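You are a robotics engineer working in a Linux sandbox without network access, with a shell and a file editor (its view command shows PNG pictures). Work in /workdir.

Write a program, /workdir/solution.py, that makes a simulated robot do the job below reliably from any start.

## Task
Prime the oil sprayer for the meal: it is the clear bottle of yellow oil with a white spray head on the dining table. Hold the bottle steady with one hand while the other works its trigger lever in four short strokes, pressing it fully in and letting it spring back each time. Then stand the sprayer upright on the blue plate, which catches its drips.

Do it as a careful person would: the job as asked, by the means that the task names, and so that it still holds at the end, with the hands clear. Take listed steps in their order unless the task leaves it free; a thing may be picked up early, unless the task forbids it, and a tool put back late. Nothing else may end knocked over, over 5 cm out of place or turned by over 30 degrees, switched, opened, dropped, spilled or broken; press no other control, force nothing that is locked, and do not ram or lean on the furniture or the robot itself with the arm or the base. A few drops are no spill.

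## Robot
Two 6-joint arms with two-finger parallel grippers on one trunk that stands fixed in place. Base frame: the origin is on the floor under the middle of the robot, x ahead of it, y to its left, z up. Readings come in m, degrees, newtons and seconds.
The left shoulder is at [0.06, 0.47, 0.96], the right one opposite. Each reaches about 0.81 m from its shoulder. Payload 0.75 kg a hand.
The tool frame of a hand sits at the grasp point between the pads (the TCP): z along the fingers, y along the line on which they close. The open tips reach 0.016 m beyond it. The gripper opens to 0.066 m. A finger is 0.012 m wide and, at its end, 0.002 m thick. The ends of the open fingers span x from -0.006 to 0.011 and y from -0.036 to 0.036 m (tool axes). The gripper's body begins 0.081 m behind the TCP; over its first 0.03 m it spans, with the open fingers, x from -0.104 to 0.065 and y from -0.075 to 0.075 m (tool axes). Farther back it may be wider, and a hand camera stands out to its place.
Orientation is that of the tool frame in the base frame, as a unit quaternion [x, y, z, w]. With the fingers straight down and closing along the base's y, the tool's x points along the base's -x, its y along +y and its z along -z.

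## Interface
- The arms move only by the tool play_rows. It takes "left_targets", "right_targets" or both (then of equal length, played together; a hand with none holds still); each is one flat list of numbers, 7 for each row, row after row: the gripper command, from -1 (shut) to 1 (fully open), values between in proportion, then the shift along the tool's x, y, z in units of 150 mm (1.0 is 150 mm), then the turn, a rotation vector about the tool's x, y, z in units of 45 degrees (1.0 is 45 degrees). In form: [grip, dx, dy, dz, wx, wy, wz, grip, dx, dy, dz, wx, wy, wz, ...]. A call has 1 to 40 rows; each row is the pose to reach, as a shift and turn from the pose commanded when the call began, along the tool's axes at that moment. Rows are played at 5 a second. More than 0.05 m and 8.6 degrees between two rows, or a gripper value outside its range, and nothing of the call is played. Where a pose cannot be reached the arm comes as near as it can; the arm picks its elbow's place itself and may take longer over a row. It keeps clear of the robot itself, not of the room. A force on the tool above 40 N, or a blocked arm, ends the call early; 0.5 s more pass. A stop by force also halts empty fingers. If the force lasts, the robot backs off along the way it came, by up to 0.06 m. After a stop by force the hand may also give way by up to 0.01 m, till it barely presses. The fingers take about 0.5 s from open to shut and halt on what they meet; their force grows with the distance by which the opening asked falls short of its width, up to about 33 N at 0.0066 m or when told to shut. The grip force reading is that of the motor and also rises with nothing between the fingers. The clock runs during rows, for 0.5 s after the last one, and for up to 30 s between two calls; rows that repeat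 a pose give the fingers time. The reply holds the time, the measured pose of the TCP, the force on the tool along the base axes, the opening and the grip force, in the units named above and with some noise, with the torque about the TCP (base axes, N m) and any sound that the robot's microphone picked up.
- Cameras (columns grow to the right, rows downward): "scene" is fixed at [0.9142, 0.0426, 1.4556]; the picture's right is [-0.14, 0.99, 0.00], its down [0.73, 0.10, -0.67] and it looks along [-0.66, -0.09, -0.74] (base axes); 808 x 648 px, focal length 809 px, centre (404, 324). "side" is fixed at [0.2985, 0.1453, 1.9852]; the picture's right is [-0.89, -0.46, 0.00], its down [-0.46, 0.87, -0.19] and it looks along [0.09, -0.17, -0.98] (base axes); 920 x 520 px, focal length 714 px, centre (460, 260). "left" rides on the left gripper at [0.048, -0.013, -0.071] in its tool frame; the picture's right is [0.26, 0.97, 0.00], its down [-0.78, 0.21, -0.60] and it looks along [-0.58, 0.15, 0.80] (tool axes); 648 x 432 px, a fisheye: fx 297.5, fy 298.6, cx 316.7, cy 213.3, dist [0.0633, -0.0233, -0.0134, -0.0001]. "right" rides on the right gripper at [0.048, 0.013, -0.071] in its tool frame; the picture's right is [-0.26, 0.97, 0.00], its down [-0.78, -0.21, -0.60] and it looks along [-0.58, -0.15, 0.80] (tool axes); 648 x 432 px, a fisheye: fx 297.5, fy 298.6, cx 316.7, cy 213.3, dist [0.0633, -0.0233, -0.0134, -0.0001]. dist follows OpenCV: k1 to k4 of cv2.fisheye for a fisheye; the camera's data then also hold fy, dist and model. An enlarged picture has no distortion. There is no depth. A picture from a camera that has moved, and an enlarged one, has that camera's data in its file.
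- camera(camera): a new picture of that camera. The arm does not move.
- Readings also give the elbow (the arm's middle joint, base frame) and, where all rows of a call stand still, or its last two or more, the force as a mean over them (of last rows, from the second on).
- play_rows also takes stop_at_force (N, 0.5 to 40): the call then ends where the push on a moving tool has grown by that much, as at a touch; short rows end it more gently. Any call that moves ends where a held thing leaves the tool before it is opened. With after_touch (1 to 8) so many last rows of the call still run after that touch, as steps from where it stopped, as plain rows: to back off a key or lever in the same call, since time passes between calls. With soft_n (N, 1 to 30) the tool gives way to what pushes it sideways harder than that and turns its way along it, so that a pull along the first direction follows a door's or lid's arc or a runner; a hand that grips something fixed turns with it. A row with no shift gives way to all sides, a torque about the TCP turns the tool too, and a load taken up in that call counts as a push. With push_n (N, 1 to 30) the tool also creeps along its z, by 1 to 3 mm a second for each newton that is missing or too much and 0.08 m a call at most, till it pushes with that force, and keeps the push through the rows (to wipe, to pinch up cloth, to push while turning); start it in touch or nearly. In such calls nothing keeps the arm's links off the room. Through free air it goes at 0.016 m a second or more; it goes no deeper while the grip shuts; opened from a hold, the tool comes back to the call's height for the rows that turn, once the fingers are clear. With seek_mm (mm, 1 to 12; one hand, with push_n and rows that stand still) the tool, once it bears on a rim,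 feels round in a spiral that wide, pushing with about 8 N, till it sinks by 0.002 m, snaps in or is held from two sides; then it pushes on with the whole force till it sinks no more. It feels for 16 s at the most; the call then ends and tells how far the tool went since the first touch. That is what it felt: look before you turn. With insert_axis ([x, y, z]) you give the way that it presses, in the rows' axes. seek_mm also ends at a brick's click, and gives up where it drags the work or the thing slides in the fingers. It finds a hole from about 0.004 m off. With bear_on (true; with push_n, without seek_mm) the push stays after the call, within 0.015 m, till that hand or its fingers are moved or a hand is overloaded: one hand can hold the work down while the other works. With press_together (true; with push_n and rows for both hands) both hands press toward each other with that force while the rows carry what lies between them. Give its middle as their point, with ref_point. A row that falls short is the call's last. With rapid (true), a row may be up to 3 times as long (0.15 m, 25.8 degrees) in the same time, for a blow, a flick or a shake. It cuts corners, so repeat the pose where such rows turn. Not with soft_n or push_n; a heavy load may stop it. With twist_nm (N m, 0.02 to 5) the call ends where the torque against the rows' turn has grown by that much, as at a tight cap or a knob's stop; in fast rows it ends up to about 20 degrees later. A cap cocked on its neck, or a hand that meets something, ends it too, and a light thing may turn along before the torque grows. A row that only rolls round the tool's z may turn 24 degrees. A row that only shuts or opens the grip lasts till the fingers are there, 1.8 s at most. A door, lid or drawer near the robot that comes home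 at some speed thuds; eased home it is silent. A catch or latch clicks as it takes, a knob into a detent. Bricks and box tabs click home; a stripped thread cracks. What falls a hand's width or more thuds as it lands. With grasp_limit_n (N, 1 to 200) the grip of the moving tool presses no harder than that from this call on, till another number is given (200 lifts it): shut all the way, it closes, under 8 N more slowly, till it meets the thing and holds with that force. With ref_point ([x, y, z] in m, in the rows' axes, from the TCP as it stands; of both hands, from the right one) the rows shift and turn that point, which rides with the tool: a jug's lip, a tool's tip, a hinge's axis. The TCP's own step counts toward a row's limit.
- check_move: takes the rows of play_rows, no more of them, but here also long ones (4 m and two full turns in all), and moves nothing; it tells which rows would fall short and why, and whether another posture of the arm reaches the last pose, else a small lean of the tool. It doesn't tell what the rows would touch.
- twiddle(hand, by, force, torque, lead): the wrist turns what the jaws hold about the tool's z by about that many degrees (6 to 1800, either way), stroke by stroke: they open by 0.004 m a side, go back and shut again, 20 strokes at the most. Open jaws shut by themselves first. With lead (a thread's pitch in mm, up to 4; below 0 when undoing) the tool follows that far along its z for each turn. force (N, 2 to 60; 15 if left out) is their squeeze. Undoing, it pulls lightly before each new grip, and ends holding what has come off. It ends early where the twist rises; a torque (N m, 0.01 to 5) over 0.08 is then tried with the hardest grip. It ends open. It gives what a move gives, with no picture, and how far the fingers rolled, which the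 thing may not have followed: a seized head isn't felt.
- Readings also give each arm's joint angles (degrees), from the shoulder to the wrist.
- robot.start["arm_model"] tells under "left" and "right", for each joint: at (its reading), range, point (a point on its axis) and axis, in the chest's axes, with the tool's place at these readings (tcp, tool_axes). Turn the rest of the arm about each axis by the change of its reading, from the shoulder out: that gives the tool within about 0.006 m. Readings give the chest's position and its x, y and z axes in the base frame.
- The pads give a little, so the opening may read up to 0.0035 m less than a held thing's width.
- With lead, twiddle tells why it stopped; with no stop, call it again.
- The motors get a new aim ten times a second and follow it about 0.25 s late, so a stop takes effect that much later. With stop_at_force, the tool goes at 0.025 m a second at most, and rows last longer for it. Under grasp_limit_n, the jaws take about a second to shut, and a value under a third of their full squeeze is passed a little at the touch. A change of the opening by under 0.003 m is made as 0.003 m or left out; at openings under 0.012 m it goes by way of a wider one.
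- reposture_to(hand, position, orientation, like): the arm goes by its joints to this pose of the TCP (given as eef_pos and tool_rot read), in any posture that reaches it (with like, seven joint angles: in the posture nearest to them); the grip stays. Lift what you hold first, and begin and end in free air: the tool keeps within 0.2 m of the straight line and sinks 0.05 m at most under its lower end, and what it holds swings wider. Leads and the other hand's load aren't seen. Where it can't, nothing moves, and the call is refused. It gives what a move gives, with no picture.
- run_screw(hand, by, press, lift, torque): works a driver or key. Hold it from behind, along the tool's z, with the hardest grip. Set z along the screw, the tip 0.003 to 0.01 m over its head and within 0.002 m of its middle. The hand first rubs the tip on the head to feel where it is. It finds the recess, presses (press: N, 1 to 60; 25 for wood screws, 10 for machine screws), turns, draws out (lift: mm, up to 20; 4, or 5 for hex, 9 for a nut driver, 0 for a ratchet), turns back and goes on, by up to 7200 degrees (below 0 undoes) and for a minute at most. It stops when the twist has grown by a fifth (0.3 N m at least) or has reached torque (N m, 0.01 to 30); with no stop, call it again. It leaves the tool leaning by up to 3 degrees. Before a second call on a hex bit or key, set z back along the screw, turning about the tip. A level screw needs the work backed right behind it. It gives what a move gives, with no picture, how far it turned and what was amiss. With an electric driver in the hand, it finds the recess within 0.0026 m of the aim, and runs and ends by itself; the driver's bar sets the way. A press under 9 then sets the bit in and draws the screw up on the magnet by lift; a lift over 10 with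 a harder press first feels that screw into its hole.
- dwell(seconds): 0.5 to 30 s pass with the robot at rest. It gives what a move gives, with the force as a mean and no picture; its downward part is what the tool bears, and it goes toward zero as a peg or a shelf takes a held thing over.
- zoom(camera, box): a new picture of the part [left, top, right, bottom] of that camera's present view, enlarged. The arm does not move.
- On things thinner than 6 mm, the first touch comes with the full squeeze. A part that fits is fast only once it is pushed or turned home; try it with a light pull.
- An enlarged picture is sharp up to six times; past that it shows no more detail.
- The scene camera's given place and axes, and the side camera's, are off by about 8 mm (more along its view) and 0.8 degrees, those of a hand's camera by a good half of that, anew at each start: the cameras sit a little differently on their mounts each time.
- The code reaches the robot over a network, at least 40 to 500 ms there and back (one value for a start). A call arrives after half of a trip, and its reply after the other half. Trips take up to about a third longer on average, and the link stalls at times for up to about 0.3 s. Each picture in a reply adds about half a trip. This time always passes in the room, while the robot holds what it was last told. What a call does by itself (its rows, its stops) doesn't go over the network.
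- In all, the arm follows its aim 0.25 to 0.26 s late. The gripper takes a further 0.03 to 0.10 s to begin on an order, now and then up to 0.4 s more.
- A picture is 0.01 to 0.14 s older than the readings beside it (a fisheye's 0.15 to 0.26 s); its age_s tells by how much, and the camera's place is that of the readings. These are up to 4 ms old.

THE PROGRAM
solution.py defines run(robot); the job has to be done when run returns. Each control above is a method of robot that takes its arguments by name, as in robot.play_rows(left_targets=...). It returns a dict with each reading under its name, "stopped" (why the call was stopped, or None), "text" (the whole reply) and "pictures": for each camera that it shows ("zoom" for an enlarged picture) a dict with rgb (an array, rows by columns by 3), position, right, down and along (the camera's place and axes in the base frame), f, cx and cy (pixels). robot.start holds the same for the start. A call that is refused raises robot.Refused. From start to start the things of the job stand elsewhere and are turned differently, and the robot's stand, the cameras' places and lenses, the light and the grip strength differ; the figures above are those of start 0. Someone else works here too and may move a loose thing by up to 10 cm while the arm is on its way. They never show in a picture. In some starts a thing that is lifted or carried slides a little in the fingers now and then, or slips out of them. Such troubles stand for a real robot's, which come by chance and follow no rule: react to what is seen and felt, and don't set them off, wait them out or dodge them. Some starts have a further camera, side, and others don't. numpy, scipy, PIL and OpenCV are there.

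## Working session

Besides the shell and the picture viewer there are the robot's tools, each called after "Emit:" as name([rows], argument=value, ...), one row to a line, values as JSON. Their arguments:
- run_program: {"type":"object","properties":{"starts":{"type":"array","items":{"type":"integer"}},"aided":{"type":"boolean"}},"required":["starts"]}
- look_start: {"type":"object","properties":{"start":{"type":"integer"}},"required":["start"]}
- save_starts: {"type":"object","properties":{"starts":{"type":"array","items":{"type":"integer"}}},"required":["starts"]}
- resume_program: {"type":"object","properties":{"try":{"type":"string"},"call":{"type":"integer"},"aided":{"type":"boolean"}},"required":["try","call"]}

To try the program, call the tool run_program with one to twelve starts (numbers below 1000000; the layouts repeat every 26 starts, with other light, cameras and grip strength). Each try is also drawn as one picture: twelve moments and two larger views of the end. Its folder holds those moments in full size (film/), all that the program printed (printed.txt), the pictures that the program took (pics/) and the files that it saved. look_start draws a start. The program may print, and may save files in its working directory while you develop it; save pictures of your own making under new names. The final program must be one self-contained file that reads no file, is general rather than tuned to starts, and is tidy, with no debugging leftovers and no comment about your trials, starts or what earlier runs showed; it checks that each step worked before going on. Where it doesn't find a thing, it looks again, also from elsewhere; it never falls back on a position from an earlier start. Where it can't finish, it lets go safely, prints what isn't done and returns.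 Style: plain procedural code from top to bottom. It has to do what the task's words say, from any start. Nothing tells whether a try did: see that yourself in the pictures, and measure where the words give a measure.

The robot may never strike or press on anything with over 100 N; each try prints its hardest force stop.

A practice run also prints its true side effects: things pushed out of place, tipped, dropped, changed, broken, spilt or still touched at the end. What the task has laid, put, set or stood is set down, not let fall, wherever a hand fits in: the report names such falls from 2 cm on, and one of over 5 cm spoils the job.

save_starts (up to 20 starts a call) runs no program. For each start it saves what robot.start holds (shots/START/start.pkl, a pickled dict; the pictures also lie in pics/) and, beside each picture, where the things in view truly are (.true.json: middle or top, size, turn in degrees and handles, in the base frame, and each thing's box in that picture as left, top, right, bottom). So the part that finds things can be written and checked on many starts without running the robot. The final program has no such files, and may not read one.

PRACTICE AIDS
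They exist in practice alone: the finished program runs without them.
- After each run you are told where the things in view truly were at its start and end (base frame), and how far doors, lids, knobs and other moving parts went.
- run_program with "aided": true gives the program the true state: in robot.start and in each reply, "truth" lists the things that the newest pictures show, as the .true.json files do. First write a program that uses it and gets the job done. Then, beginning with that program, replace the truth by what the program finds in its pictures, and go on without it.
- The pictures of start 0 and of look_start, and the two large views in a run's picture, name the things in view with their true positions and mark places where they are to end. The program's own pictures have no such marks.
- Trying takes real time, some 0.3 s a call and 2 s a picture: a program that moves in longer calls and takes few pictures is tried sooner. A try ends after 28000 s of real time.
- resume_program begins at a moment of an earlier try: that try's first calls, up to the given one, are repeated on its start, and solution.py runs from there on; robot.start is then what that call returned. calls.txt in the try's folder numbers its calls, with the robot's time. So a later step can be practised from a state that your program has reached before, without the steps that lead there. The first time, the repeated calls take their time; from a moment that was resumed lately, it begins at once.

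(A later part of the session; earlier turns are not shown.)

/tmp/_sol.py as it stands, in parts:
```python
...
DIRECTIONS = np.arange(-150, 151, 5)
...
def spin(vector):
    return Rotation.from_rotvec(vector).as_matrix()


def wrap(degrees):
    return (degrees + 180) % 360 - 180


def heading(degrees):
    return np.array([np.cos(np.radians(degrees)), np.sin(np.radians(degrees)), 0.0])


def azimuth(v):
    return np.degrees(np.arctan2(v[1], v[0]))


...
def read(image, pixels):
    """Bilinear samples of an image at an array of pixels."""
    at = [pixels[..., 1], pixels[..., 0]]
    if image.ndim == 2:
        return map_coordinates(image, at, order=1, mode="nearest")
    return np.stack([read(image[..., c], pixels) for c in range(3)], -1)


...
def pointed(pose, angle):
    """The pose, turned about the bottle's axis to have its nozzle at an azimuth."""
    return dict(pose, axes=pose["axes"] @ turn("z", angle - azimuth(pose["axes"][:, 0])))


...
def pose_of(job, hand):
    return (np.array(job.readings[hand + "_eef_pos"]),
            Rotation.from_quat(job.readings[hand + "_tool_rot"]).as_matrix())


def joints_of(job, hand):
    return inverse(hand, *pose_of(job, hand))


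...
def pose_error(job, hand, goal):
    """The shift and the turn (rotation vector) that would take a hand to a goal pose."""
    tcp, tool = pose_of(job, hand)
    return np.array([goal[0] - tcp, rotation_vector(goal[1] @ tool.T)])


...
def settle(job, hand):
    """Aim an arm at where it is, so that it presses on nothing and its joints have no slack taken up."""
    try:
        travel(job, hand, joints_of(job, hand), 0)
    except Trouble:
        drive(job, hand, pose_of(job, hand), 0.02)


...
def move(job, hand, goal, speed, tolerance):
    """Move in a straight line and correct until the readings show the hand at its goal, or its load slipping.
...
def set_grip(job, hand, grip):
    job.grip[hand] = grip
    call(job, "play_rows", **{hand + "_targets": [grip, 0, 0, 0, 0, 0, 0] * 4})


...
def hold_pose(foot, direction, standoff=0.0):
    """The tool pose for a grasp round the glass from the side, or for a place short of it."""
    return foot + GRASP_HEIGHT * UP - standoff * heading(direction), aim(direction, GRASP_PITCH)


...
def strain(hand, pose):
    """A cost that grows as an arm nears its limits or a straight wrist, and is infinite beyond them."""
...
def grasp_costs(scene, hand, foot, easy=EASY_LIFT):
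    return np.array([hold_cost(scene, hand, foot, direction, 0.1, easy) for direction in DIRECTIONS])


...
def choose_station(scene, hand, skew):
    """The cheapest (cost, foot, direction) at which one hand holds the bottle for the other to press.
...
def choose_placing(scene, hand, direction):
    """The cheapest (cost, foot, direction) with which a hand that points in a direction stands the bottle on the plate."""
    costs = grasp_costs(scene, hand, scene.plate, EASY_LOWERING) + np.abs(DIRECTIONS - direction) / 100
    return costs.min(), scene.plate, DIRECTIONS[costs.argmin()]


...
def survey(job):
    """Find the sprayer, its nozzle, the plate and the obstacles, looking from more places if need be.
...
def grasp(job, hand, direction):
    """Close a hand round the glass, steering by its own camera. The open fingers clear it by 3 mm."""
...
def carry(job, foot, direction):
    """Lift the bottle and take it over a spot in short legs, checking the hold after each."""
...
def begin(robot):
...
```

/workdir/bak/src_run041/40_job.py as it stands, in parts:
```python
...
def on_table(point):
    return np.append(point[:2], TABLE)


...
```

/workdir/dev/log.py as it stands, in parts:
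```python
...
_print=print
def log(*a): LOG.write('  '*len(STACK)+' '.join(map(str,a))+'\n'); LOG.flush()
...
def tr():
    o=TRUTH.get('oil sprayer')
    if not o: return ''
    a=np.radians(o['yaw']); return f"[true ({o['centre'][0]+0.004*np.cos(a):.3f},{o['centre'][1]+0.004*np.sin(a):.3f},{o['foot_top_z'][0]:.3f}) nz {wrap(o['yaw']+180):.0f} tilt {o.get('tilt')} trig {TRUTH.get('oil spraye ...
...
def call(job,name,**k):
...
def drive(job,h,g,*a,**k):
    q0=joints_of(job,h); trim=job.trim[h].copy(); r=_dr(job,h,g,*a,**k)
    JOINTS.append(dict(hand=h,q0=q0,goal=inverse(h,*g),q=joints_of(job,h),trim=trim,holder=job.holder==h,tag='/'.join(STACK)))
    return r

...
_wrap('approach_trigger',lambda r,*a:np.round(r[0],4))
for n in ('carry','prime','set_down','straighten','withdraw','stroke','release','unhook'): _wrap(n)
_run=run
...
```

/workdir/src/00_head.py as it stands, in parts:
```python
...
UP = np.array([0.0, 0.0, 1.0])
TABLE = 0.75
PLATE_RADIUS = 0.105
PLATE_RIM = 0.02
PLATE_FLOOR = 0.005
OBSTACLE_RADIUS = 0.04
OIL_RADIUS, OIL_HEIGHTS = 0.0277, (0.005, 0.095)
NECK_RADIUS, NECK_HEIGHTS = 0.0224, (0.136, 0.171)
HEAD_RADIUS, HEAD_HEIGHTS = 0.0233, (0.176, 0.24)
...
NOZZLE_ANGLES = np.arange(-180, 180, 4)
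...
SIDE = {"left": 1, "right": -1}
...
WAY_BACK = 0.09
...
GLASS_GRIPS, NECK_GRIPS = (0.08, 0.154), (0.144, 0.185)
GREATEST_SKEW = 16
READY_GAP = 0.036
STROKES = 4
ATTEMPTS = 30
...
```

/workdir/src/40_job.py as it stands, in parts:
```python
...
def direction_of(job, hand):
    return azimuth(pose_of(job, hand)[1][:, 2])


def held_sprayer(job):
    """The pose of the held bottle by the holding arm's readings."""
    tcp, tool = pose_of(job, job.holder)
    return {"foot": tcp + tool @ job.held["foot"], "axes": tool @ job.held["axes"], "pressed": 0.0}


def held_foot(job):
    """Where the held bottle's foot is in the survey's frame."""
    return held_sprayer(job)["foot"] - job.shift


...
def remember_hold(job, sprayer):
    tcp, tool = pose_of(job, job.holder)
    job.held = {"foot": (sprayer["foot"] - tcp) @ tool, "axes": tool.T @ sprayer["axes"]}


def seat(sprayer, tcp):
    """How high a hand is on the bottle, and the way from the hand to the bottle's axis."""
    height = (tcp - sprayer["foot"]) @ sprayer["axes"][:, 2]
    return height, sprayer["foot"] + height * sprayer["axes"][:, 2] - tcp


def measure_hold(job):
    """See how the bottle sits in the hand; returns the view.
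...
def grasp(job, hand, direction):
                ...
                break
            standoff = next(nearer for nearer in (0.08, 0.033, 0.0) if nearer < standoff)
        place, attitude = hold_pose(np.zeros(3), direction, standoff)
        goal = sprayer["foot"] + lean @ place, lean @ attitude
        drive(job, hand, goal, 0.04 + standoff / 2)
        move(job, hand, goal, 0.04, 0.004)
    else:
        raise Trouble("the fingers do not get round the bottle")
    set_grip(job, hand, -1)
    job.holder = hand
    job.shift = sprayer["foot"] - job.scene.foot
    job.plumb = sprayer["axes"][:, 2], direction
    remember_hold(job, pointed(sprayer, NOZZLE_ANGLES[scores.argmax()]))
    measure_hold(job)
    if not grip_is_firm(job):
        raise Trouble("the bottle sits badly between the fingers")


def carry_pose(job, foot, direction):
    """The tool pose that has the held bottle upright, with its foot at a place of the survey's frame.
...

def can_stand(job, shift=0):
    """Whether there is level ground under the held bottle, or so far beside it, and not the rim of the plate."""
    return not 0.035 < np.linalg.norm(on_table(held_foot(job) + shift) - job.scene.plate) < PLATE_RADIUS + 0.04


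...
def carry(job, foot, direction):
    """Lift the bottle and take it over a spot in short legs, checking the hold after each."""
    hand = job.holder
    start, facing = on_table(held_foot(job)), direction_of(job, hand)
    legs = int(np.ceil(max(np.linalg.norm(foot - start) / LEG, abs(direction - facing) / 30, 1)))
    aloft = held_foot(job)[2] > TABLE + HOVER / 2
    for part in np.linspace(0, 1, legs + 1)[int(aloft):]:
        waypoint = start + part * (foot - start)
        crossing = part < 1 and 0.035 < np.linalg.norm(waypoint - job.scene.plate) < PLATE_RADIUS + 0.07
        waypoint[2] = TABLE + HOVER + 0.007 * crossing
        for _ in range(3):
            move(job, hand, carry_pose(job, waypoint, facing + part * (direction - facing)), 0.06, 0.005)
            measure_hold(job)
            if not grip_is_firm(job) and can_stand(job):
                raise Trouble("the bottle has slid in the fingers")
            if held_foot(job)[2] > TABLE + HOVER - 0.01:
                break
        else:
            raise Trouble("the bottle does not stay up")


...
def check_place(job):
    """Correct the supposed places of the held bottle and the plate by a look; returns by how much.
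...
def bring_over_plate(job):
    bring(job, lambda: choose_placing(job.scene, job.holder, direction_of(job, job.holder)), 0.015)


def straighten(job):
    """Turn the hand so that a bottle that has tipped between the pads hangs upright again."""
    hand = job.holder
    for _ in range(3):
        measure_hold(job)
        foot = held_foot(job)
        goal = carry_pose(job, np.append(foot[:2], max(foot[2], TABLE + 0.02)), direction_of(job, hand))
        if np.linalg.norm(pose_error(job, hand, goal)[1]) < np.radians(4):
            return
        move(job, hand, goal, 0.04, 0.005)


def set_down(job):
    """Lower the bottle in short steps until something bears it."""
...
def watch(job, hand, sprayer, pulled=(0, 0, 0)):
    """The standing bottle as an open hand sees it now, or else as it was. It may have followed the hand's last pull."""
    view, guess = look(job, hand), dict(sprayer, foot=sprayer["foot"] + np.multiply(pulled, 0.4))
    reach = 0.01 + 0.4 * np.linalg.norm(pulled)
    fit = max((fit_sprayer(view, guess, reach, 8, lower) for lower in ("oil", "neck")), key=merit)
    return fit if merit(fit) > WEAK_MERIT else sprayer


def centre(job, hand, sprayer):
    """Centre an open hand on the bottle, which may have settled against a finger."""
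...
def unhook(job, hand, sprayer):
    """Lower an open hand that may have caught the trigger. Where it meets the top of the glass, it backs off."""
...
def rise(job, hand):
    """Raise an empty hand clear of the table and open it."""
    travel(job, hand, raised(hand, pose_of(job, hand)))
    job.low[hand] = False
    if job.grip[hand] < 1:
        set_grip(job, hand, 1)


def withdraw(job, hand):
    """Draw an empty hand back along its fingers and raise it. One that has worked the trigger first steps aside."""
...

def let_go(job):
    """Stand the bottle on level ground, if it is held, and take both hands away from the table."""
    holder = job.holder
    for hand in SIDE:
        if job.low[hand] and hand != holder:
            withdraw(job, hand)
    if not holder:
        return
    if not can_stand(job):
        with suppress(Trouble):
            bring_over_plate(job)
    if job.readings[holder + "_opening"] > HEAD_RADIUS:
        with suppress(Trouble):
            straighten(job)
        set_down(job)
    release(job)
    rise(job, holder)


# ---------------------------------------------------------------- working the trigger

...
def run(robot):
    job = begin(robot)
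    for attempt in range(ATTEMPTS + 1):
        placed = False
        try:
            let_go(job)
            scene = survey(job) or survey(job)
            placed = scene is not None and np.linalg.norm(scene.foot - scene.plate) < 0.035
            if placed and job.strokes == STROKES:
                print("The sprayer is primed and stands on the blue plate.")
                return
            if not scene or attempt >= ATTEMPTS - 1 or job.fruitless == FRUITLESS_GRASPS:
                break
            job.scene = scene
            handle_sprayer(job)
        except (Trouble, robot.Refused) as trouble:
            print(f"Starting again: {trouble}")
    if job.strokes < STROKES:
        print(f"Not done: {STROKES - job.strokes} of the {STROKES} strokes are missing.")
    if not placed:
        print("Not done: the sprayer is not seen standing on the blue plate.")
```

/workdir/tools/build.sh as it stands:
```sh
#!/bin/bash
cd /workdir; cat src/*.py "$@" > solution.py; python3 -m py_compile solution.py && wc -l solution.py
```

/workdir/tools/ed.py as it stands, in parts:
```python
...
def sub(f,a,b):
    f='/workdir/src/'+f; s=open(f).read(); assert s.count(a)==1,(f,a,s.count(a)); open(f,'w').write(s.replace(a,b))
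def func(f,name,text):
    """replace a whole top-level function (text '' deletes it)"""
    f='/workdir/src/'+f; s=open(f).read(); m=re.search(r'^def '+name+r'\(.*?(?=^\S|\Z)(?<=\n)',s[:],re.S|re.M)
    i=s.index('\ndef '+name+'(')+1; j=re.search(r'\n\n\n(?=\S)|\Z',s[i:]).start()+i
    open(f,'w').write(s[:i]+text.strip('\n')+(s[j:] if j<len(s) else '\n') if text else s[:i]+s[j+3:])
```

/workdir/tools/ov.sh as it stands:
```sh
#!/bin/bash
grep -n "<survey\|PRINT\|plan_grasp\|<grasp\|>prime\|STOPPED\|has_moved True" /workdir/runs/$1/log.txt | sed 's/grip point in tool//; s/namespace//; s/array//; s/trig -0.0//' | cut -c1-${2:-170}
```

```bash
cd /workdir; cat tools/ed.py; cat > /tmp/e.py <<'E'
import sys; sys.path.insert(0,'tools')
from ed import *
sub('40_job.py','''    set_grip(job, hand, -1)
    job.holder = hand
    job.shift = sprayer["foot"] - job.scene.foot
    job.plumb = sprayer["axes"][:, 2], direction
    remember_hold(job, pointed(sprayer, NOZZLE_ANGLES[scores.argmax()]))
    measure_hold(job)
''','''    take_hold(job, hand, pointed(sprayer, NOZZLE_ANGLES[scores.argmax()]))
    job.shift = held_sprayer(job)["foot"] - job.scene.foot
    job.plumb = sprayer["axes"][:, 2] if can_stand(job) else UP, direction
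    measure_hold(job)
''')
sub('40_job.py','''def seat(sprayer, tcp):''','''def take_hold(job, hand, sprayer):
    set_grip(job, hand, -1)
    job.holder = hand
    remember_hold(job, sprayer)


def seat(sprayer, tcp):''')
func('40_job.py','can_stand','''def can_stand(job, shift=0, margin=0.0):
    """Whether there is level ground under the held bottle, or so far beside it, and not the slope or rim of the plate."""
    return not PLATE_WELL - margin < np.linalg.norm(on_table(held_foot(job) + shift) - job.scene.plate) < PLATE_RADIUS + 0.04
''')
sub('40_job.py','crossing = part < 1 and 0.035 <','crossing = part < 1 and PLATE_WELL <')
sub('40_job.py','np.linalg.norm(scene.foot - scene.plate) < 0.035','np.linalg.norm(scene.foot - scene.plate) < PLATE_WELL')
sub('00_head.py','PLATE_FLOOR = 0.005\n','PLATE_FLOOR = 0.005\nPLATE_WELL = 0.035\n')
sub('00_head.py','GREATEST_SKEW = 16\n','GREATEST_SKEW = 16\nGREATEST_LEAN = 10\n')
func('40_job.py','straighten','''def straighten(job):
    """Make a bottle that has tipped between the pads hang upright again, turning the hand in if the arm is too short."""
    hand = job.holder
    for _ in range(3):
        measure_hold(job)
        foot = held_foot(job)
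        foot[2] = max(foot[2], TABLE + 0.02)
        goals = [carry_pose(job, foot, direction)
                 for direction in np.linspace(direction_of(job, hand), joints_of(job, hand)[0], 12)]
        if np.linalg.norm(pose_error(job, hand, goals[0])[1]) < np.radians(4):
            return
        move(job, hand, next((goal for goal in goals if strain(hand, goal) < np.inf), goals[0]), 0.04, 0.005)
''')
func('40_job.py','release','''def stand(job):
    """Stand the held bottle on level ground, take the pressure off it and open the hand; returns it as seen then."""
    hand = job.holder
    if not can_stand(job, margin=0.012):
        with suppress(Trouble):
            bring_over_plate(job)
    if job.readings[hand + "_opening"] > HEAD_RADIUS:
        with suppress(Trouble):
            straighten(job)
        set_down(job)
    with suppress(Trouble):
        measure_hold(job)
    sprayer = held_sprayer(job)
    job.holder, job.scene.nozzle = None, azimuth(sprayer["axes"][:, 0])
    settle(job, hand)
    set_grip(job, hand, 1)
    return watch(job, hand, sprayer)


def release(job, hand, sprayer):
    """Draw an open hand back until the bottle is seen to stand clear of it."""
    stood = sprayer = centre(job, hand, sprayer)
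    along = heading(direction_of(job, hand))
    pull = -0.025 * along
    for _ in range(8):
        tcp, tool = pose_of(job, hand)
        if seat(sprayer, tcp)[1] @ along > WAY_BACK - 0.003:
            return
        move(job, hand, (tcp + pull, tool), 0.05, 0.012)
        before, sprayer = sprayer, watch(job, hand, sprayer, pull)
        if sprayer is before or (seat(stood, tcp)[1] - seat(sprayer, tcp)[1]) @ along > 0.012:
            sprayer = unhook(job, hand, sprayer)
''')
func('40_job.py','let_go','''def let_go(job):
    """Stand the bottle if it is held, again if it is seen to lean, and take both hands away from the table."""
    holder = job.holder
    for hand in SIDE:
        if job.low[hand] and hand != holder:
            withdraw(job, hand)
    if not holder:
        return
    sprayer = stand(job)
    for _ in range(2):
        if sprayer["axes"][2, 2] < np.cos(np.radians(GREATEST_LEAN)):
            take_hold(job, holder, sprayer)
            job.plumb = UP, direction_of(job, holder)
            with suppress(Trouble):
                straighten(job)
                check_place(job)
            sprayer = stand(job)
    release(job, holder, sprayer)
    rise(job, holder)
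''')
E
python3 /tmp/e.py; diff -r src bak/src_run052b | head -150
```

```text
import re
def sub(f,a,b):
    f='/workdir/src/'+f; s=open(f).read(); assert s.count(a)==1,(f,a,s.count(a)); open(f,'w').write(s.replace(a,b))
def func(f,name,text):
    """replace a whole top-level function (text '' deletes it)"""
    f='/workdir/src/'+f; s=open(f).read(); m=re.search(r'^def '+name+r'\(.*?(?=^\S|\Z)(?<=\n)',s[:],re.S|re.M)
    i=s.index('\ndef '+name+'(')+1; j=re.search(r'\n\n\n(?=\S)|\Z',s[i:]).start()+i
    open(f,'w').write(s[:i]+text.strip('\n')+(s[j:] if j<len(s) else '\n') if text else s[:i]+s[j+3:])
diff -r src/00_head.py bak/src_run052b/00_head.py
14d13
< PLATE_WELL = 0.035
73d71
< GREATEST_LEAN = 10
diff -r src/40_job.py bak/src_run052b/40_job.py
113,118d112
< def take_hold(job, hand, sprayer):
<     set_grip(job, hand, -1)
<     job.holder = hand
<     remember_hold(job, sprayer)
< 
< 
196,198c190,194
<     take_hold(job, hand, pointed(sprayer, NOZZLE_ANGLES[scores.argmax()]))
<     job.shift = held_sprayer(job)["foot"] - job.scene.foot
<     job.plumb = sprayer["axes"][:, 2] if can_stand(job) else UP, direction
---
>     set_grip(job, hand, -1)
>     job.holder = hand
>     job.shift = sprayer["foot"] - job.scene.foot
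>     job.plumb = sprayer["axes"][:, 2], direction
>     remember_hold(job, pointed(sprayer, NOZZLE_ANGLES[scores.argmax()]))
215,217c211,213
< def can_stand(job, shift=0, margin=0.0):
<     """Whether there is level ground under the held bottle, or so far beside it, and not the slope or rim of the plate."""
<     return not PLATE_WELL - margin < np.linalg.norm(on_table(held_foot(job) + shift) - job.scene.plate) < PLATE_RADIUS + 0.04
---
> def can_stand(job, shift=0):
>     """Whether there is level ground under the held bottle, or so far beside it, and not the rim of the plate."""
>     return not 0.035 < np.linalg.norm(on_table(held_foot(job) + shift) - job.scene.plate) < PLATE_RADIUS + 0.04
240c236
<         crossing = part < 1 and PLATE_WELL < np.linalg.norm(waypoint - job.scene.plate) < PLATE_RADIUS + 0.07
---
>         crossing = part < 1 and 0.035 < np.linalg.norm(waypoint - job.scene.plate) < PLATE_RADIUS + 0.07
309c305
<     """Make a bottle that has tipped between the pads hang upright again, turning the hand in if the arm is too short."""
---
>     """Turn the hand so that a bottle that has tipped between the pads hangs upright again."""
314,317c310,311
<         foot[2] = max(foot[2], TABLE + 0.02)
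<         goals = [carry_pose(job, foot, direction)
<                  for direction in np.linspace(direction_of(job, hand), joints_of(job, hand)[0], 12)]
<         if np.linalg.norm(pose_error(job, hand, goals[0])[1]) < np.radians(4):
---
>         goal = carry_pose(job, np.append(foot[:2], max(foot[2], TABLE + 0.02)), direction_of(job, hand))
>         if np.linalg.norm(pose_error(job, hand, goal)[1]) < np.radians(4):
319c313
<         move(job, hand, next((goal for goal in goals if strain(hand, goal) < np.inf), goals[0]), 0.04, 0.005)
---
>         move(job, hand, goal, 0.04, 0.005)
370,379c364,365
< def stand(job):
<     """Stand the held bottle on level ground, take the pressure off it and open the hand; returns it as seen then."""
<     hand = job.holder
<     if not can_stand(job, margin=0.012):
<         with suppress(Trouble):
<             bring_over_plate(job)
<     if job.readings[hand + "_opening"] > HEAD_RADIUS:
<         with suppress(Trouble):
<             straighten(job)
<         set_down(job)
---
> def release(job):
>     """Take the pressure off the bottle, open the hand and draw it back until the bottle is seen to stand clear."""
382c368
<     sprayer = held_sprayer(job)
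---
>     hand, sprayer = job.holder, held_sprayer(job)
386,391c372
<     return watch(job, hand, sprayer)
< 
< 
< def release(job, hand, sprayer):
<     """Draw an open hand back until the bottle is seen to stand clear of it."""
<     stood = sprayer = centre(job, hand, sprayer)
---
>     stood = sprayer = centre(job, hand, watch(job, hand, sprayer))
423c404
<     """Stand the bottle if it is held, again if it is seen to lean, and take both hands away from the table."""
---
>     """Stand the bottle on level ground, if it is held, and take both hands away from the table."""
430,439c411,418
<     sprayer = stand(job)
<     for _ in range(2):
<         if sprayer["axes"][2, 2] < np.cos(np.radians(GREATEST_LEAN)):
<             take_hold(job, holder, sprayer)
<             job.plumb = UP, direction_of(job, holder)
<             with suppress(Trouble):
<                 straighten(job)
<                 check_place(job)
<             sprayer = stand(job)
<     release(job, holder, sprayer)
---
>     if not can_stand(job):
>         with suppress(Trouble):
>             bring_over_plate(job)
>     if job.readings[holder + "_opening"] > HEAD_RADIUS:
>         with suppress(Trouble):
>             straighten(job)
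>         set_down(job)
>     release(job)
597c576
<             placed = scene is not None and np.linalg.norm(scene.foot - scene.plate) < PLATE_WELL
---
>             placed = scene is not None and np.linalg.norm(scene.foot - scene.plate) < 0.035
```

```bash
cd /workdir; cat > dev/lean.py <<'E'

# ======== dev: forced leaning
def take(job, near=None):
    job.scene = survey(job)
    best=min(((c+(0 if near is None else abs(d-near)/50)+3*(abs(abs(wrap(job.scene.nozzle-d))-130)<23)+(0 if np.isfinite(choose_placing(job.scene,h,d)[0]) else 99),h,d) for h in SIDE for d,c in zip(DIRECTIONS,grasp_costs(job.scene,h,job.scene.foot))))
    grasp(job,best[1],best[2]); return best[1],best[2]
def slide(job,hand,rise):
    call(job,'play_rows',**{hand+'_targets':[-1,0,0,0,0,0,0]*5},grasp_limit_n=1)
    tcp,tool=pose_of(job,hand)
    drive(job,hand,(tcp+rise*UP,tool),0.04)
    call(job,'play_rows',**{hand+'_targets':[-1,0,0,0,0,0,0]*5},grasp_limit_n=200)
    measure_hold(job)
def run(robot):
    TRUTH.update({t['name']:t for t in robot.start.get('truth',[])})
    job = begin(robot)
    rnd=np.random.default_rng(int(abs(robot.start['left_force'][0])*1000+abs(robot.start['right_eef_pos'][0])*1e4))
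    try:
        for kind in ('plumb','plumbneck','slope','rim'):
            log('TEST',kind)
            try:
                hand,d=take(job)
                if kind.startswith('plumb'):
                    if kind=='plumbneck': slide(job,hand,0.04)
                    s=rnd.choice([-1,1])
                    job.plumb=(spin(np.radians(13)*s*heading(d))@job.plumb[0],d)
                    move(job,hand,carry_pose(job,on_table(held_foot(job))+0.03*UP,d),0.04,0.005)
                else:
                    bring_over_plate(job)
                    d=direction_of(job,hand)
                    job.scene.plate=job.scene.plate+(0.052 if kind=='slope' else 0.075)*heading(d+rnd.choice([-90,90]))
                    carry(job,job.scene.plate,d)
            except Trouble as e: log('TROUBLE',e)
            log('LETGO',tr())
            let_go(job)
            log('AFTER',tr(),TRUTH.get('side plate',{}).get('centre'))
    except Exception as e: log(traceback.format_exc()); _print('EXC',repr(e)[:200])
    pickle.dump(DATA,open('data.pkl','wb'))
E
sed -i "s/'stroke','release','unhook')/'stroke','release','unhook','stand')/" dev/log.py
cat > tools/lg.sh <<'E'
grep -v "^left_\|^right_" runs/$1/log.txt | awk '/^TEST/{print; p=0} /^LETGO/{p=1} /^AFTER/{print; p=0} p' | grep -v "^ *fit\|^ *travel\|search_\|sight_held\|burden" | sed 's/ err \[[^]]*\] \[[^]]*\]//; s/grip point in tool//; s/ trig -0.0//' | cut -c1-150
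E
tools/build.sh dev/log.py dev/lean.py
```

```text
1686 solution.py
```

Emit:
run_program(starts=[7,0,4,18], aided=true)

```text
start 7: the program ran to its end; ended at 583 s after 362 calls; force stops 0; side effects: oil sprayer tipped; oil sprayer was dropped, not set down; oil sprayer was not pressed home; oil sprayer was let fall 18 cm into its place; picture: runs/055_start7/film.png
truly, at the start (base frame, m): oil sprayer middle [0.559, -0.131, 0.87], turned 138.0 degrees; oil sprayer trigger middle [0.587, -0.156, 0.943], turned to -0.0 degrees (shut 0.0, open 20.0); side plate middle [0.51, 0.07, 0.761], turned 90.0 degrees
truly, at the end (base frame, m): oil sprayer middle [0.425, 0.029, 0.981], turned -35.0 degrees; oil sprayer trigger middle [0.414, 0.039, 1.061], turned to -0.0 degrees (shut 0.0, open 20.0); side plate middle [0.506, 0.028, 0.761], turned 65.0 degrees
truly, parts that move: oil sprayer trigger turns from 0 (shut) to 20 (open) degrees: -0 at the start, -0 to -0 on the way, -0 at the end

start 0: the program ran to its end; ended at 351 s after 229 calls; force stops 0; side effects: oil sprayer tipped; oil sprayer was not pressed home; picture: runs/055_start0/film.png
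truly, at the start (base frame, m): oil sprayer middle [0.487, -0.123, 0.87], turned -35.0 degrees; oil sprayer trigger middle [0.456, -0.101, 0.943], turned to -0.0 degrees (shut 0.0, open 20.0); side plate middle [0.51, 0.07, 0.761], turned 90.0 degrees
truly, at the end (base frame, m): oil sprayer middle [0.592, 0.189, 0.792], turned -52.0 degrees; oil sprayer trigger middle [0.629, 0.259, 0.769], turned to -0.0 degrees (shut 0.0, open 20.0); side plate middle [0.509, 0.07, 0.761], turned 90.0 degrees; mug middle [0.624, -0.367, 0.798], turned -110.0 degrees
truly, parts that move: oil sprayer trigger turns from 0 (shut) to 20 (open) degrees: -0 at the start, -0 to -0 on the way, -0 at the end
EXC AttributeError("'NoneType' object has no attribute 'foot'")

start 4: the program ran to its end; ended at 552 s after 361 calls; force stops 0; side effects: oil sprayer tipped; oil sprayer was not pressed home; picture: runs/055_start4/film.png
truly, at the start (base frame, m): oil sprayer middle [0.536, -0.122, 0.87], turned -62.0 degrees; oil sprayer trigger middle [0.519, -0.089, 0.943], turned to -0.0 degrees (shut 0.0, open 20.0); side plate middle [0.51, 0.07, 0.761], turned 90.0 degrees
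truly, at the end (base frame, m): oil sprayer middle [0.468, 0.229, 0.796], turned -88.0 degrees; oil sprayer trigger middle [0.482, 0.306, 0.821], turned to -0.0 degrees (shut 0.0, open 20.0); side plate middle [0.482, 0.082, 0.762], turned 70.0 degrees
truly, parts that move: oil sprayer trigger turns from 0 (shut) to 20 (open) degrees: -0 at the start, -0 to -0 on the way, -0 at the end

start 18: the program ran to its end; ended at 425 s after 268 calls; force stops 0; side effects: oil sprayer tipped; oil sprayer was not pressed home; picture: runs/055_start18/film.png
truly, at the start (base frame, m): oil sprayer middle [0.468, -0.111, 0.87], turned -94.0 degrees; oil sprayer trigger middle [0.471, -0.073, 0.943], turned to -0.0 degrees (shut 0.0, open 20.0); side plate middle [0.48, 0.164, 0.761], turned -179.0 degrees
truly, at the end (base frame, m): oil sprayer middle [0.42, 0.172, 0.788], turned 81.0 degrees; oil sprayer trigger middle [0.349, 0.149, 0.755], turned to -0.0 degrees (shut 0.0, open 20.0); side plate middle [0.481, 0.164, 0.761], turned -178.0 degrees; napkin middle [0.79, 0.19, 0.75], its own corners [[0.95, 0.03, 0.75], [0.95, 0.35, 0.75], [0.63, 0.35, 0.75], [0.63, 0.03, 0.75]], 100% lying open
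truly, parts that move: oil sprayer trigger turns from 0 (shut) to 20 (open) degrees: -0 at the start, -0 to -0 on the way, -0 at the end
```

```bash
cd /workdir; for s in 7 0 4 18; do echo == $s; grep "^TEST\|^LETGO\|^AFTER\|TROUBLE\|^>stand\|>check_place\|<check_place\|set_grip" runs/055_start$s/log.txt | sed 's/ trig -0.0//; s/ F\[[^]]*\]//' | cut -c1-150; done
```

```text
== 7
TEST plumb
  set_grip r [ 0.566 -0.126  0.85 ] o0.0581 [true (0.556,-0.128,0.750) nz -42 tilt 0]
LETGO [true (0.552,-0.151,0.753) nz -43 tilt 10]
>stand #24
  set_grip r [ 0.574 -0.152  0.866] o0.066 [true (0.562,-0.147,0.747) nz -29 tilt 12]
set_grip r [ 0.574 -0.151  0.866] o0.0566 [true (0.562,-0.150,0.746) nz -29 tilt 14]
>check_place #43
<check_place 0.007 believed [  44. -190.] [true (0.547,-0.124,0.752) nz -28 tilt 4] plate [0.51, 0.07, 0.761]
>stand #47
  set_grip r [ 0.57  -0.122  0.881] o0.066 [true (0.557,-0.120,0.750) nz -27 tilt 1]
AFTER [true (0.555,-0.120,0.750) nz -27 tilt 0] [0.51, 0.07, 0.761]
TEST plumbneck
  set_grip r [ 0.564 -0.117  0.853] o0.0574 [true (0.555,-0.119,0.750) nz -27 tilt 0]
LETGO [true (0.577,-0.151,0.765) nz -26 tilt 13]
>stand #92
  set_grip r [ 0.623 -0.125  0.903] o0.066 [true (0.594,-0.140,0.749) nz 33 tilt 6]
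AFTER [true (0.577,-0.148,0.750) nz 72 tilt 0] [0.51, 0.07, 0.761]
TEST slope
  set_grip r [ 0.584 -0.145  0.85 ] o0.0586 [true (0.576,-0.149,0.750) nz 72 tilt 0]
TROUBLE the bottle has slid in the fingers
LETGO [true (0.576,-0.150,0.750) nz 69 tilt 0]
>stand #179
  set_grip r [ 0.586 -0.143  0.888] o0.066 [true (0.578,-0.147,0.750) nz 69 tilt 0]
AFTER [true (0.578,-0.147,0.750) nz 69 tilt 0] [0.51, 0.07, 0.761]
TEST rim
  set_grip r [ 0.584 -0.145  0.85 ] o0.0583 [true (0.578,-0.147,0.750) nz 69 tilt 0]
>check_place #233
<check_place 0.003 believed [-0.  4.] [true (0.512,0.073,0.784) nz 116 tilt 1] plate [0.51, 0.07, 0.761]
LETGO [true (0.562,0.011,0.787) nz 99 tilt 1]
>stand #239
  set_grip r [0.568 0.019 0.864] o0.066 [true (0.544,0.016,0.760) nz 78 tilt 15]
AFTER [true (0.428,0.037,0.856) nz 143 tilt 21] [0.506, 0.028, 0.761]
== 0
TEST plumb
  set_grip r [ 0.509 -0.138  0.866] o0.0568 [true (0.493,-0.126,0.750) nz 144 tilt 0]
LETGO [true (0.467,-0.114,0.767) nz 144 tilt 13]
>stand #24
  set_grip r [ 0.489 -0.122  0.869] o0.066 [true (0.473,-0.115,0.747) nz 144 tilt 11]
set_grip r [ 0.49  -0.122  0.87 ] o0.0556 [true (0.470,-0.113,0.747) nz 144 tilt 13]
>check_place #37
<check_place 0.007 believed [ -11. -186.] [true (0.497,-0.117,0.765) nz 141 tilt 4] plate [0.51, 0.07, 0.761]
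>stand #41
  set_grip r [ 0.52  -0.123  0.868] o0.0656 [true (0.503,-0.121,0.750) nz 140 tilt 1]
AFTER [true (0.496,-0.132,0.750) nz 116 tilt 0] [0.51, 0.07, 0.761]
TEST plumbneck
  set_grip r [ 0.506 -0.149  0.858] o0.0571 [true (0.496,-0.132,0.750) nz 116 tilt 0]
LETGO [true (0.514,-0.105,0.775) nz 112 tilt 13]
>stand #91
  set_grip r [ 0.54  -0.117  0.88 ] o0.0656 [true (0.531,-0.109,0.748) nz 90 tilt 10]
AFTER [true (0.524,-0.131,0.750) nz 85 tilt 0] [0.51, 0.07, 0.761]
TEST slope
  set_grip r [ 0.523 -0.147  0.854] o0.0587 [true (0.523,-0.132,0.750) nz 85 tilt 0]
>check_place #165
<check_place 0.007 believed [-7. -6.] [true (0.495,0.065,0.778) nz 140 tilt 2] plate [0.51, 0.07, 0.761]
LETGO [true (0.466,0.109,0.778) nz 141 tilt 2]
>stand #171
  set_grip r [0.484 0.098 0.872] o0.066 [true (0.474,0.107,0.762) nz 144 tilt 2]
AFTER [true (0.594,0.186,0.734) nz 128 tilt 99] [0.509, 0.07, 0.761]
TEST rim
== 4
TEST plumb
  set_grip r [ 0.537 -0.135  0.868] o0.058 [true (0.538,-0.126,0.750) nz 118 tilt 0]
LETGO [true (0.546,-0.153,0.769) nz 117 tilt 12]
>stand #24
  set_grip r [ 0.55  -0.155  0.872] o0.066 [true (0.550,-0.146,0.750) nz 114 tilt 10]
set_grip r [ 0.55  -0.154  0.873] o0.0567 [true (0.550,-0.149,0.750) nz 114 tilt 11]
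>check_place #37
<check_place 0.002 believed [  40. -196.] [true (0.555,-0.129,0.763) nz 116 tilt 6] plate [0.51, 0.07, 0.761]
>stand #41
  set_grip r [ 0.564 -0.133  0.872] o0.066 [true (0.545,-0.128,0.750) nz 115 tilt 1]
AFTER [true (0.547,-0.128,0.750) nz 115 tilt 0] [0.51, 0.07, 0.761]
TEST plumbneck
  set_grip r [ 0.545 -0.138  0.87 ] o0.0583 [true (0.547,-0.129,0.750) nz 115 tilt 0]
LETGO [true (0.602,-0.147,0.771) nz 84 tilt 13]
>stand #94
  set_grip r [ 0.603 -0.164  0.898] o0.066 [true (0.594,-0.146,0.749) nz 95 tilt 8]
AFTER [true (0.589,-0.136,0.750) nz 107 tilt 0] [0.51, 0.07, 0.761]
TEST slope
  set_grip r [ 0.587 -0.148  0.869] o0.0577 [true (0.589,-0.137,0.750) nz 107 tilt 0]
>check_place #192
<check_place 0.004 believed [-3. -4.] [true (0.506,0.063,0.786) nz 137 tilt 1] plate [0.51, 0.07, 0.761]
LETGO [true (0.540,0.025,0.787) nz 127 tilt 1]
>stand #198
  set_grip r [0.545 0.02  0.881] o0.066 [true (0.531,0.030,0.758) nz 102 tilt 10]
set_grip r [0.545 0.021 0.881] o0.0546 [true (0.532,0.025,0.760) nz 101 tilt 10]
>check_place #212
<check_place 0.051 believed [ 45. -39.] [true (0.552,0.029,0.771) nz 99 tilt 2] plate [0.51, 0.07, 0.761]
>stand #214
  set_grip r [0.551 0.046 0.872] o0.0657 [true (0.535,0.055,0.755) nz 95 tilt 0]
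AFTER [true (0.535,0.055,0.755) nz 95 tilt 0] [0.51, 0.07, 0.761]
TEST rim
  set_grip l [0.53  0.048 0.867] o0.0567 [true (0.535,0.055,0.755) nz 95 tilt 0]
>check_place #282
<check_place 0.006 believed [1. 5.] [true (0.508,0.074,0.789) nz 95 tilt 1] plate [0.51, 0.07, 0.761]
LETGO [true (0.435,0.049,0.789) nz 94 tilt 1]
>stand #291
  set_grip l [0.437 0.034 0.874] o0.066 [true (0.448,0.047,0.765) nz 91 tilt 4]
AFTER [true (0.468,0.223,0.740) nz 111 tilt 100] [0.482, 0.082, 0.761]
== 18
TEST plumb
  set_grip r [ 0.462 -0.113  0.865] o0.058 [true (0.468,-0.117,0.750) nz 85 tilt 0]
LETGO [true (0.460,-0.140,0.750) nz 83 tilt 9]
>stand #26
  set_grip r [ 0.466 -0.147  0.911] o0.0661 [true (0.466,-0.135,0.750) nz 84 tilt 10]
set_grip r [ 0.466 -0.147  0.911] o0.0421 [true (0.466,-0.143,0.749) nz 83 tilt 14]
>check_place #38
<check_place 0.003 believed [ -16. -268.] [true (0.476,-0.109,0.772) nz 88 tilt 4] plate [0.48, 0.164, 0.761]
>stand #42
  set_grip r [ 0.481 -0.104  0.91 ] o0.0659 [true (0.466,-0.103,0.750) nz 73 tilt 0]
AFTER [true (0.466,-0.103,0.750) nz 72 tilt 0] [0.48, 0.164, 0.761]
TEST plumbneck
  set_grip r [ 0.463 -0.099  0.866] o0.0578 [true (0.466,-0.103,0.750) nz 72 tilt 0]
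LETGO [true (0.463,-0.131,0.759) nz 70 tilt 11]
>stand #95
  set_grip r [ 0.46  -0.133  0.919] o0.0659 [true (0.465,-0.121,0.749) nz 72 tilt 8]
set_grip r [ 0.461 -0.133  0.919] o0.0439 [true (0.465,-0.129,0.749) nz 72 tilt 11]
>check_place #107
<check_place 0.003 believed [ -19. -262.] [true (0.466,-0.100,0.762) nz 74 tilt 2] plate [0.48, 0.164, 0.761]
>stand #111
  set_grip r [ 0.466 -0.094  0.94 ] o0.0659 [true (0.469,-0.097,0.750) nz 73 tilt 1]
AFTER [true (0.470,-0.098,0.750) nz 78 tilt 0] [0.48, 0.164, 0.761]
TEST slope
  set_grip r [ 0.465 -0.094  0.864] o0.0578 [true (0.470,-0.098,0.750) nz 78 tilt 0]
>check_place #170
<check_place 0.005 believed [ 4. -1.] [true (0.484,0.161,0.788) nz 131 tilt 1] plate [0.48, 0.164, 0.761]
LETGO [true (0.443,0.197,0.790) nz 132 tilt 1]
>stand #176
  set_grip r [0.446 0.201 0.874] o0.0661 [true (0.452,0.191,0.757) nz 130 tilt 4]
AFTER [true (0.455,0.188,0.755) nz 130 tilt 6] [0.48, 0.164, 0.761]
TEST rim
  set_grip l [0.444 0.184 0.869] o0.0583 [true (0.455,0.188,0.755) nz 130 tilt 6]
>check_place #228
<check_place 0.003 believed [ 4. -1.] [true (0.488,0.154,0.792) nz 130 tilt 0] plate [0.48, 0.164, 0.761]
LETGO [true (0.560,0.163,0.792) nz 130 tilt 0]
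>stand #236
  set_grip l [0.554 0.154 0.869] o0.0661 [true (0.556,0.165,0.768) nz 136 tilt 4]
AFTER [true (0.421,0.176,0.743) nz -99 tilt 87] [0.481, 0.164, 0.761]
```

```bash
cd /workdir; python3 - <<'E'
s=open('dev/lean.py').read()
i=s.index('def run(robot)')
open('dev/tip.py','w').write(s[:i]+'''def run(robot):
    global GRASP_PITCH
    TRUTH.update({t['name']:t for t in robot.start.get('truth',[])})
    job = begin(robot)
    try:
        for pitch in (29,2):
            log('TEST',pitch)
            try:
                job.scene = survey(job)
                hand='right'
                d=DIRECTIONS[np.argmin(grasp_costs(job.scene,hand,job.scene.foot)+np.abs(DIRECTIONS-45)/60)]
                c,foot,direction=choose_station(job.scene,hand,-90); log('STATION',c,foot,direction)
                GRASP_PITCH=pitch
                try: grasp(job,hand,d)
                finally: GRASP_PITCH=15
                start=on_table(held_foot(job))
                for part in np.linspace(0,1,4):
                    move(job,hand,hold_pose(start+part*(foot-start)+job.shift+0.043*UP,d+part*(direction-d)),0.06,0.005)
                    measure_hold(job)
            except Trouble as e: log('TROUBLE',e)
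            log('LETGO',tr())
            let_go(job)
            log('AFTER',tr(),TRUTH.get('side plate',{}).get('centre'))
    except Exception as e: log(traceback.format_exc()); _print('EXC',repr(e)[:200])
    pickle.dump(DATA,open('data.pkl','wb'))
''')
E
tools/build.sh dev/log.py dev/tip.py
```

```text
1686 solution.py
```

Emit:
run_program(starts=[7,0,12,17], aided=true)

```text
start 7: the program ran to its end; ended at 197 s after 118 calls; force stops 0; side effects: none; picture: runs/056_start7/film.png
truly, at the start (base frame, m): oil sprayer middle [0.559, -0.131, 0.87], turned 138.0 degrees; oil sprayer trigger middle [0.587, -0.156, 0.943], turned to -0.0 degrees (shut 0.0, open 20.0); side plate middle [0.51, 0.07, 0.761], turned 90.0 degrees
truly, at the end (base frame, m): oil sprayer middle [0.518, 0.067, 0.875], turned -145.0 degrees; oil sprayer trigger middle [0.549, 0.089, 0.948], turned to -0.0 degrees (shut 0.0, open 20.0); side plate middle [0.51, 0.07, 0.761], turned 90.0 degrees; tea jug middle [0.829, -0.105, 0.807], turned -70.0 degrees
truly, parts that move: oil sprayer trigger turns from 0 (shut) to 20 (open) degrees: -0 at the start, -0 to -0 on the way, -0 at the end

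start 0: the program ran to its end; ended at 208 s after 128 calls; force stops 0; side effects: none; picture: runs/056_start0/film.png
truly, at the start (base frame, m): oil sprayer middle [0.487, -0.123, 0.87], turned -35.0 degrees; oil sprayer trigger middle [0.456, -0.101, 0.943], turned to -0.0 degrees (shut 0.0, open 20.0); side plate middle [0.51, 0.07, 0.761], turned 90.0 degrees
truly, at the end (base frame, m): oil sprayer middle [0.498, 0.05, 0.875], turned 35.0 degrees; oil sprayer trigger middle [0.468, 0.028, 0.948], turned to -0.0 degrees (shut 0.0, open 20.0); side plate middle [0.51, 0.07, 0.761], turned 90.0 degrees; tea jug middle [0.829, -0.105, 0.807], turned -70.0 degrees; mug middle [0.624, -0.367, 0.798], turned -110.0 degrees
truly, parts that move: oil sprayer trigger turns from 0 (shut) to 20 (open) degrees: -0 at the start, -0 to -0 on the way, -0 at the end

start 12: the program ran to its end; ended at 218 s after 109 calls; force stops 1, the hardest at 40 N; side effects: none; picture: runs/056_start12/film.png
truly, at the start (base frame, m): oil sprayer middle [0.594, -0.167, 0.87], turned -135.0 degrees; oil sprayer trigger middle [0.62, -0.14, 0.943], turned to -0.0 degrees (shut 0.0, open 20.0); side plate middle [0.51, 0.07, 0.761], turned 90.0 degrees; mug middle [0.624, -0.367, 0.798], turned -110.0 degrees
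truly, at the end (base frame, m): oil sprayer middle [0.513, 0.077, 0.875], turned -119.0 degrees; oil sprayer trigger middle [0.532, 0.109, 0.948], turned to -0.0 degrees (shut 0.0, open 20.0); side plate middle [0.51, 0.07, 0.761], turned 90.0 degrees
truly, parts that move: oil sprayer trigger turns from 0 (shut) to 20 (open) degrees: -0 at the start, -0 to -0 on the way, -0 at the end

start 17: the program ran to its end; ended at 188 s after 114 calls; force stops 1, the hardest at 40 N; side effects: none; picture: runs/056_start17/film.png
truly, at the start (base frame, m): oil sprayer middle [0.526, -0.168, 0.87], turned 101.0 degrees; oil sprayer trigger middle [0.533, -0.205, 0.943], turned to -0.0 degrees (shut 0.0, open 20.0); side plate middle [0.525, 0.064, 0.761], turned 0.0 degrees
truly, at the end (base frame, m): oil sprayer middle [0.504, 0.041, 0.875], turned 71.0 degrees; oil sprayer trigger middle [0.492, 0.005, 0.948], turned to -0.0 degrees (shut 0.0, open 20.0); side plate middle [0.525, 0.064, 0.761], turned 0.0 degrees
truly, parts that move: oil sprayer trigger turns from 0 (shut) to 20 (open) degrees: -0 at the start, -0 to -0 on the way, -0 at the end
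```

```bash
cd /workdir; for s in 7 0 12 17; do echo == $s; grep "^TEST\|^STATION\|^LETGO\|^AFTER\|TROUBLE\|^>stand\|<check_place\|set_grip\|STOPPED\|REACH" runs/056_start$s/log.txt | sed 's/ trig -0.0//; s/ F\[[^]]*\]//' | cut -c1-130; done; bash tools/lg.sh 056_start12 | head -40
```

```text
== 7
TEST 29
STATION 14.395940400929053 [0.50039249 0.07233134 0.75      ] 90.0
  set_grip r [ 0.57  -0.133  0.852] o0.0571 [true (0.557,-0.129,0.750) nz -43 tilt 0]
LETGO [true (0.497,0.042,0.761) nz 3 tilt 7]
>stand #34
  set_grip r [0.516 0.07  0.895] o0.066 [true (0.498,0.058,0.755) nz 9 tilt 0]
AFTER [true (0.498,0.058,0.755) nz 9 tilt 0] [0.51, 0.07, 0.761]
TEST 2
STATION 14.3149331542751 [0.50075463 0.07185964 0.75      ] 90.0
  set_grip r [0.51  0.058 0.857] o0.0559 [true (0.498,0.058,0.755) nz 9 tilt 0]
LETGO [true (0.495,0.040,0.778) nz 55 tilt 12]
>stand #97
  set_grip r [0.532 0.064 0.859] o0.066 [true (0.515,0.065,0.755) nz 35 tilt 0]
AFTER [true (0.515,0.065,0.755) nz 35 tilt 0] [0.51, 0.07, 0.761]
== 0
TEST 29
STATION 12.857307285617638 [0.50763321 0.06268838 0.75      ] 90.0
  set_grip r [ 0.503 -0.136  0.864] o0.0576 [true (0.490,-0.125,0.750) nz 145 tilt 0]
LETGO [true (0.486,0.041,0.779) nz -171 tilt 13]
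>stand #31
  set_grip r [0.511 0.077 0.879] o0.066 [true (0.500,0.073,0.755) nz -177 tilt 0]
AFTER [true (0.500,0.073,0.755) nz -177 tilt 0] [0.51, 0.07, 0.761]
TEST 2
STATION 4.805712041109526 [0.49273722 0.05210158 0.75      ] 95.0
  set_grip r [0.517 0.059 0.863] o0.0568 [true (0.500,0.073,0.755) nz -179 tilt 0]
LETGO [true (0.494,0.062,0.780) nz -131 tilt 16]
>stand #106
  set_grip r [0.521 0.048 0.873] o0.066 [true (0.502,0.055,0.755) nz -139 tilt 0]
AFTER [true (0.501,0.052,0.755) nz -145 tilt 0] [0.51, 0.07, 0.761]
== 12
TEST 29
STATION 4.324112894940956 [0.50143808 0.0418545  0.75      ] 95.0
  set_grip r [ 0.574 -0.152  0.871] o0.0577 [true (0.591,-0.171,0.750) nz 46 tilt 0]
LETGO [true (0.518,0.052,0.794) nz 92 tilt 15]
>stand #32
  set_grip r [0.485 0.095 0.865] o0.0661 [true (0.518,0.087,0.755) nz 88 tilt 0]
AFTER [true (0.518,0.087,0.755) nz 88 tilt 0] [0.51, 0.07, 0.761]
TEST 2
STATION 4.1982249504898785 [0.50163665 0.04101092 0.75      ] 95.0
  set_grip r [0.5   0.094 0.88 ] o0.0563 [true (0.518,0.086,0.755) nz 88 tilt 0]
STOPPED play_rows stopped in row 5 (right hand): the force on the tool passed its limit at 40 N (the readings are from after the s
TROUBLE a move of the right hand was stopped: stopped in row 5 (right hand): the force on the tool passed its limit at 40 N (the r
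LETGO [true (0.520,0.096,0.768) nz 67 tilt 17]
>stand #88
  set_grip r [0.497 0.073 0.879] o0.0661 [true (0.511,0.074,0.755) nz 61 tilt 0]
AFTER [true (0.511,0.074,0.755) nz 61 tilt 0] [0.51, 0.07, 0.761]
== 17
TEST 29
STATION inf [0.5325 0.0855 0.75  ] 50.0
  set_grip r [ 0.542 -0.181  0.868] o0.0576 [true (0.526,-0.167,0.750) nz -81 tilt 1]
LETGO [true (0.517,0.073,0.783) nz -76 tilt 15]
>stand #34
  set_grip r [0.536 0.045 0.878] o0.066 [true (0.521,0.049,0.755) nz -59 tilt 1]
AFTER [true (0.522,0.050,0.755) nz -59 tilt 0] [0.525, 0.064, 0.761]
TEST 2
STATION 39.31763664580153 [ 0.50728571 -0.09185714  0.75      ] 110.0
  set_grip r [0.549 0.034 0.872] o0.0564 [true (0.528,0.053,0.755) nz -73 tilt 0]
STOPPED play_rows stopped in row 5 (right hand): the force on the tool passed its limit at 40 N (the readings are from after the s
TROUBLE a move of the right hand was stopped: stopped in row 5 (right hand): the force on the tool passed its limit at 40 N (the r
LETGO [true (0.534,0.054,0.761) nz -99 tilt 15]
>stand #91
  set_grip r [0.52  0.024 0.863] o0.066 [true (0.505,0.045,0.755) nz -109 tilt 0]
AFTER [true (0.505,0.045,0.755) nz -109 tilt 0] [0.525, 0.064, 0.761]
TEST 29
LETGO [true (0.518,0.052,0.794) nz 92 tilt 15]
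>stand #32
  >straighten #32
    hold  [ 5.2  0.3 -1.1] axis [-49.5  -0.  -28.8] nozzle 3.7 z0.792 [true (0.518,0.052,0.794) nz 92 tilt 15]
    drive r [0.482 0.091 0.914] F[-2 -2 -4] o0.0568 t72.8 [true (0.512,0.082,0.804) nz 89 tilt 3]
    hold  [5.  0.8 1.5] axis [-48.3  -0.6 -30.9] nozzle 3.7 z0.790 [true (0.512,0.082,0.804) nz 89 tilt 3]
  >set_down #35
    drive r [0.482 0.091 0.906] F[-18 -15  -4] o0.0568 t76.1 [true (0.512,0.082,0.796) nz 89 tilt 3]
    drive r [0.482 0.091 0.897] F[-18 -16  -3] o0.0568 t78.6 [true (0.512,0.082,0.787) nz 89 tilt 3]
    drive r [0.482 0.091 0.882] F[ 8  7 -5] o0.0568 t81.2 [true (0.512,0.082,0.772) nz 89 tilt 3]
    drive r [0.483 0.091 0.874] F[ 2  2 -3] o0.0568 t83.5 [true (0.513,0.081,0.763) nz 88 tilt 2]
    drive r [0.482 0.091 0.867] F[-20 -16   0] o0.0568 t85.7 [true (0.513,0.081,0.756) nz 88 tilt 3]
    drive r [0.484 0.094 0.865] F[18 17 -2] o0.0568 t88.2 [true (0.515,0.084,0.755) nz 88 tilt 2]
    drive r [0.485 0.095 0.865] F[5 5 4] o0.0568 t91.5 [true (0.515,0.085,0.755) nz 88 tilt 1]
  hold  [4.3 0.6 1.9] axis [-49.9  -0.6 -28.2] nozzle 3.6 z0.741 [true (0.515,0.085,0.755) nz 88 tilt 1]
  set_grip r [0.485 0.095 0.865] F[-2 -3  1] o0.0661 [true (0.518,0.087,0.755) nz 88 tilt 0]
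>release #46 right
  drive r [0.483 0.068 0.854] F[-11  -9  -3] o0.0661 t99.2 [true (0.518,0.087,0.755) nz 88 tilt 0]
  drive r [0.485 0.044 0.853] F[15 12 -5] o0.0661 t102.9 [true (0.518,0.087,0.755) nz 88 tilt 0]
  drive r [0.484 0.019 0.85 ] F[ 6  4 -5] o0.0661 t106.6 [true (0.518,0.087,0.755) nz 88 tilt 0]
  drive r [ 0.484 -0.006  0.85 ] F[-2  1 -2] o0.0661 t110.2 [true (0.518,0.087,0.755) nz 88 tilt 0]
>rise #54 right
<rise [true (0.518,0.087,0.755) nz 88 tilt 0]
AFTER [true (0.518,0.087,0.755) nz 88 tilt 0] [0.51, 0.07, 0.761]
TEST 2
LETGO [true (0.520,0.096,0.768) nz 67 tilt 17]
>stand #88
  >carry #88 [0.515 0.056 0.75 ] 30
    drive r [0.496 0.07  0.91 ] F[-5 -9 -1] o0.0563 t182.2 [true (0.510,0.071,0.787) nz 61 tilt 0]
    hold  [ 2.1  0.2 -0.9] axis [-57.3  -0.2  -1.8] nozzle 42.8 z0.785 [true (0.510,0.071,0.787) nz 61 tilt 0]
  >straighten #90
    hold  [ 1.6 -0.2 -0.1] axis [-57.3  -0.3  -1.9] nozzle 42.8 z0.785 [true (0.510,0.071,0.787) nz 61 tilt 1]
  >set_down #91
    drive r [0.496 0.07  0.897] F[ -8 -18   2] o0.0563 t186.6 [true (0.510,0.071,0.774) nz 61 tilt 0]
    drive r [0.495 0.07  0.886] F[-2 -4 -2] o0.0563 t188.9 [true (0.509,0.071,0.762) nz 61 tilt 0]
    drive r [0.496 0.069 0.878] F[ 0  0 -3] o0.0563 t191.0 [true (0.510,0.070,0.755) nz 60 tilt 0]
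    drive r [0.496 0.072 0.878] F[3 4 0] o0.0563 t193.3 [true (0.511,0.073,0.755) nz 61 tilt 0]
    drive r [0.497 0.073 0.878] F[3 4 4] o0.0563 t196.2 [true (0.511,0.074,0.755) nz 61 tilt 0]
  hold  [ 1.7 -0.1 -0.5] axis [-57.3  -0.2  -0.2] nozzle 42.8 z0.753 [true (0.511,0.074,0.755) nz 61 tilt 0]
```

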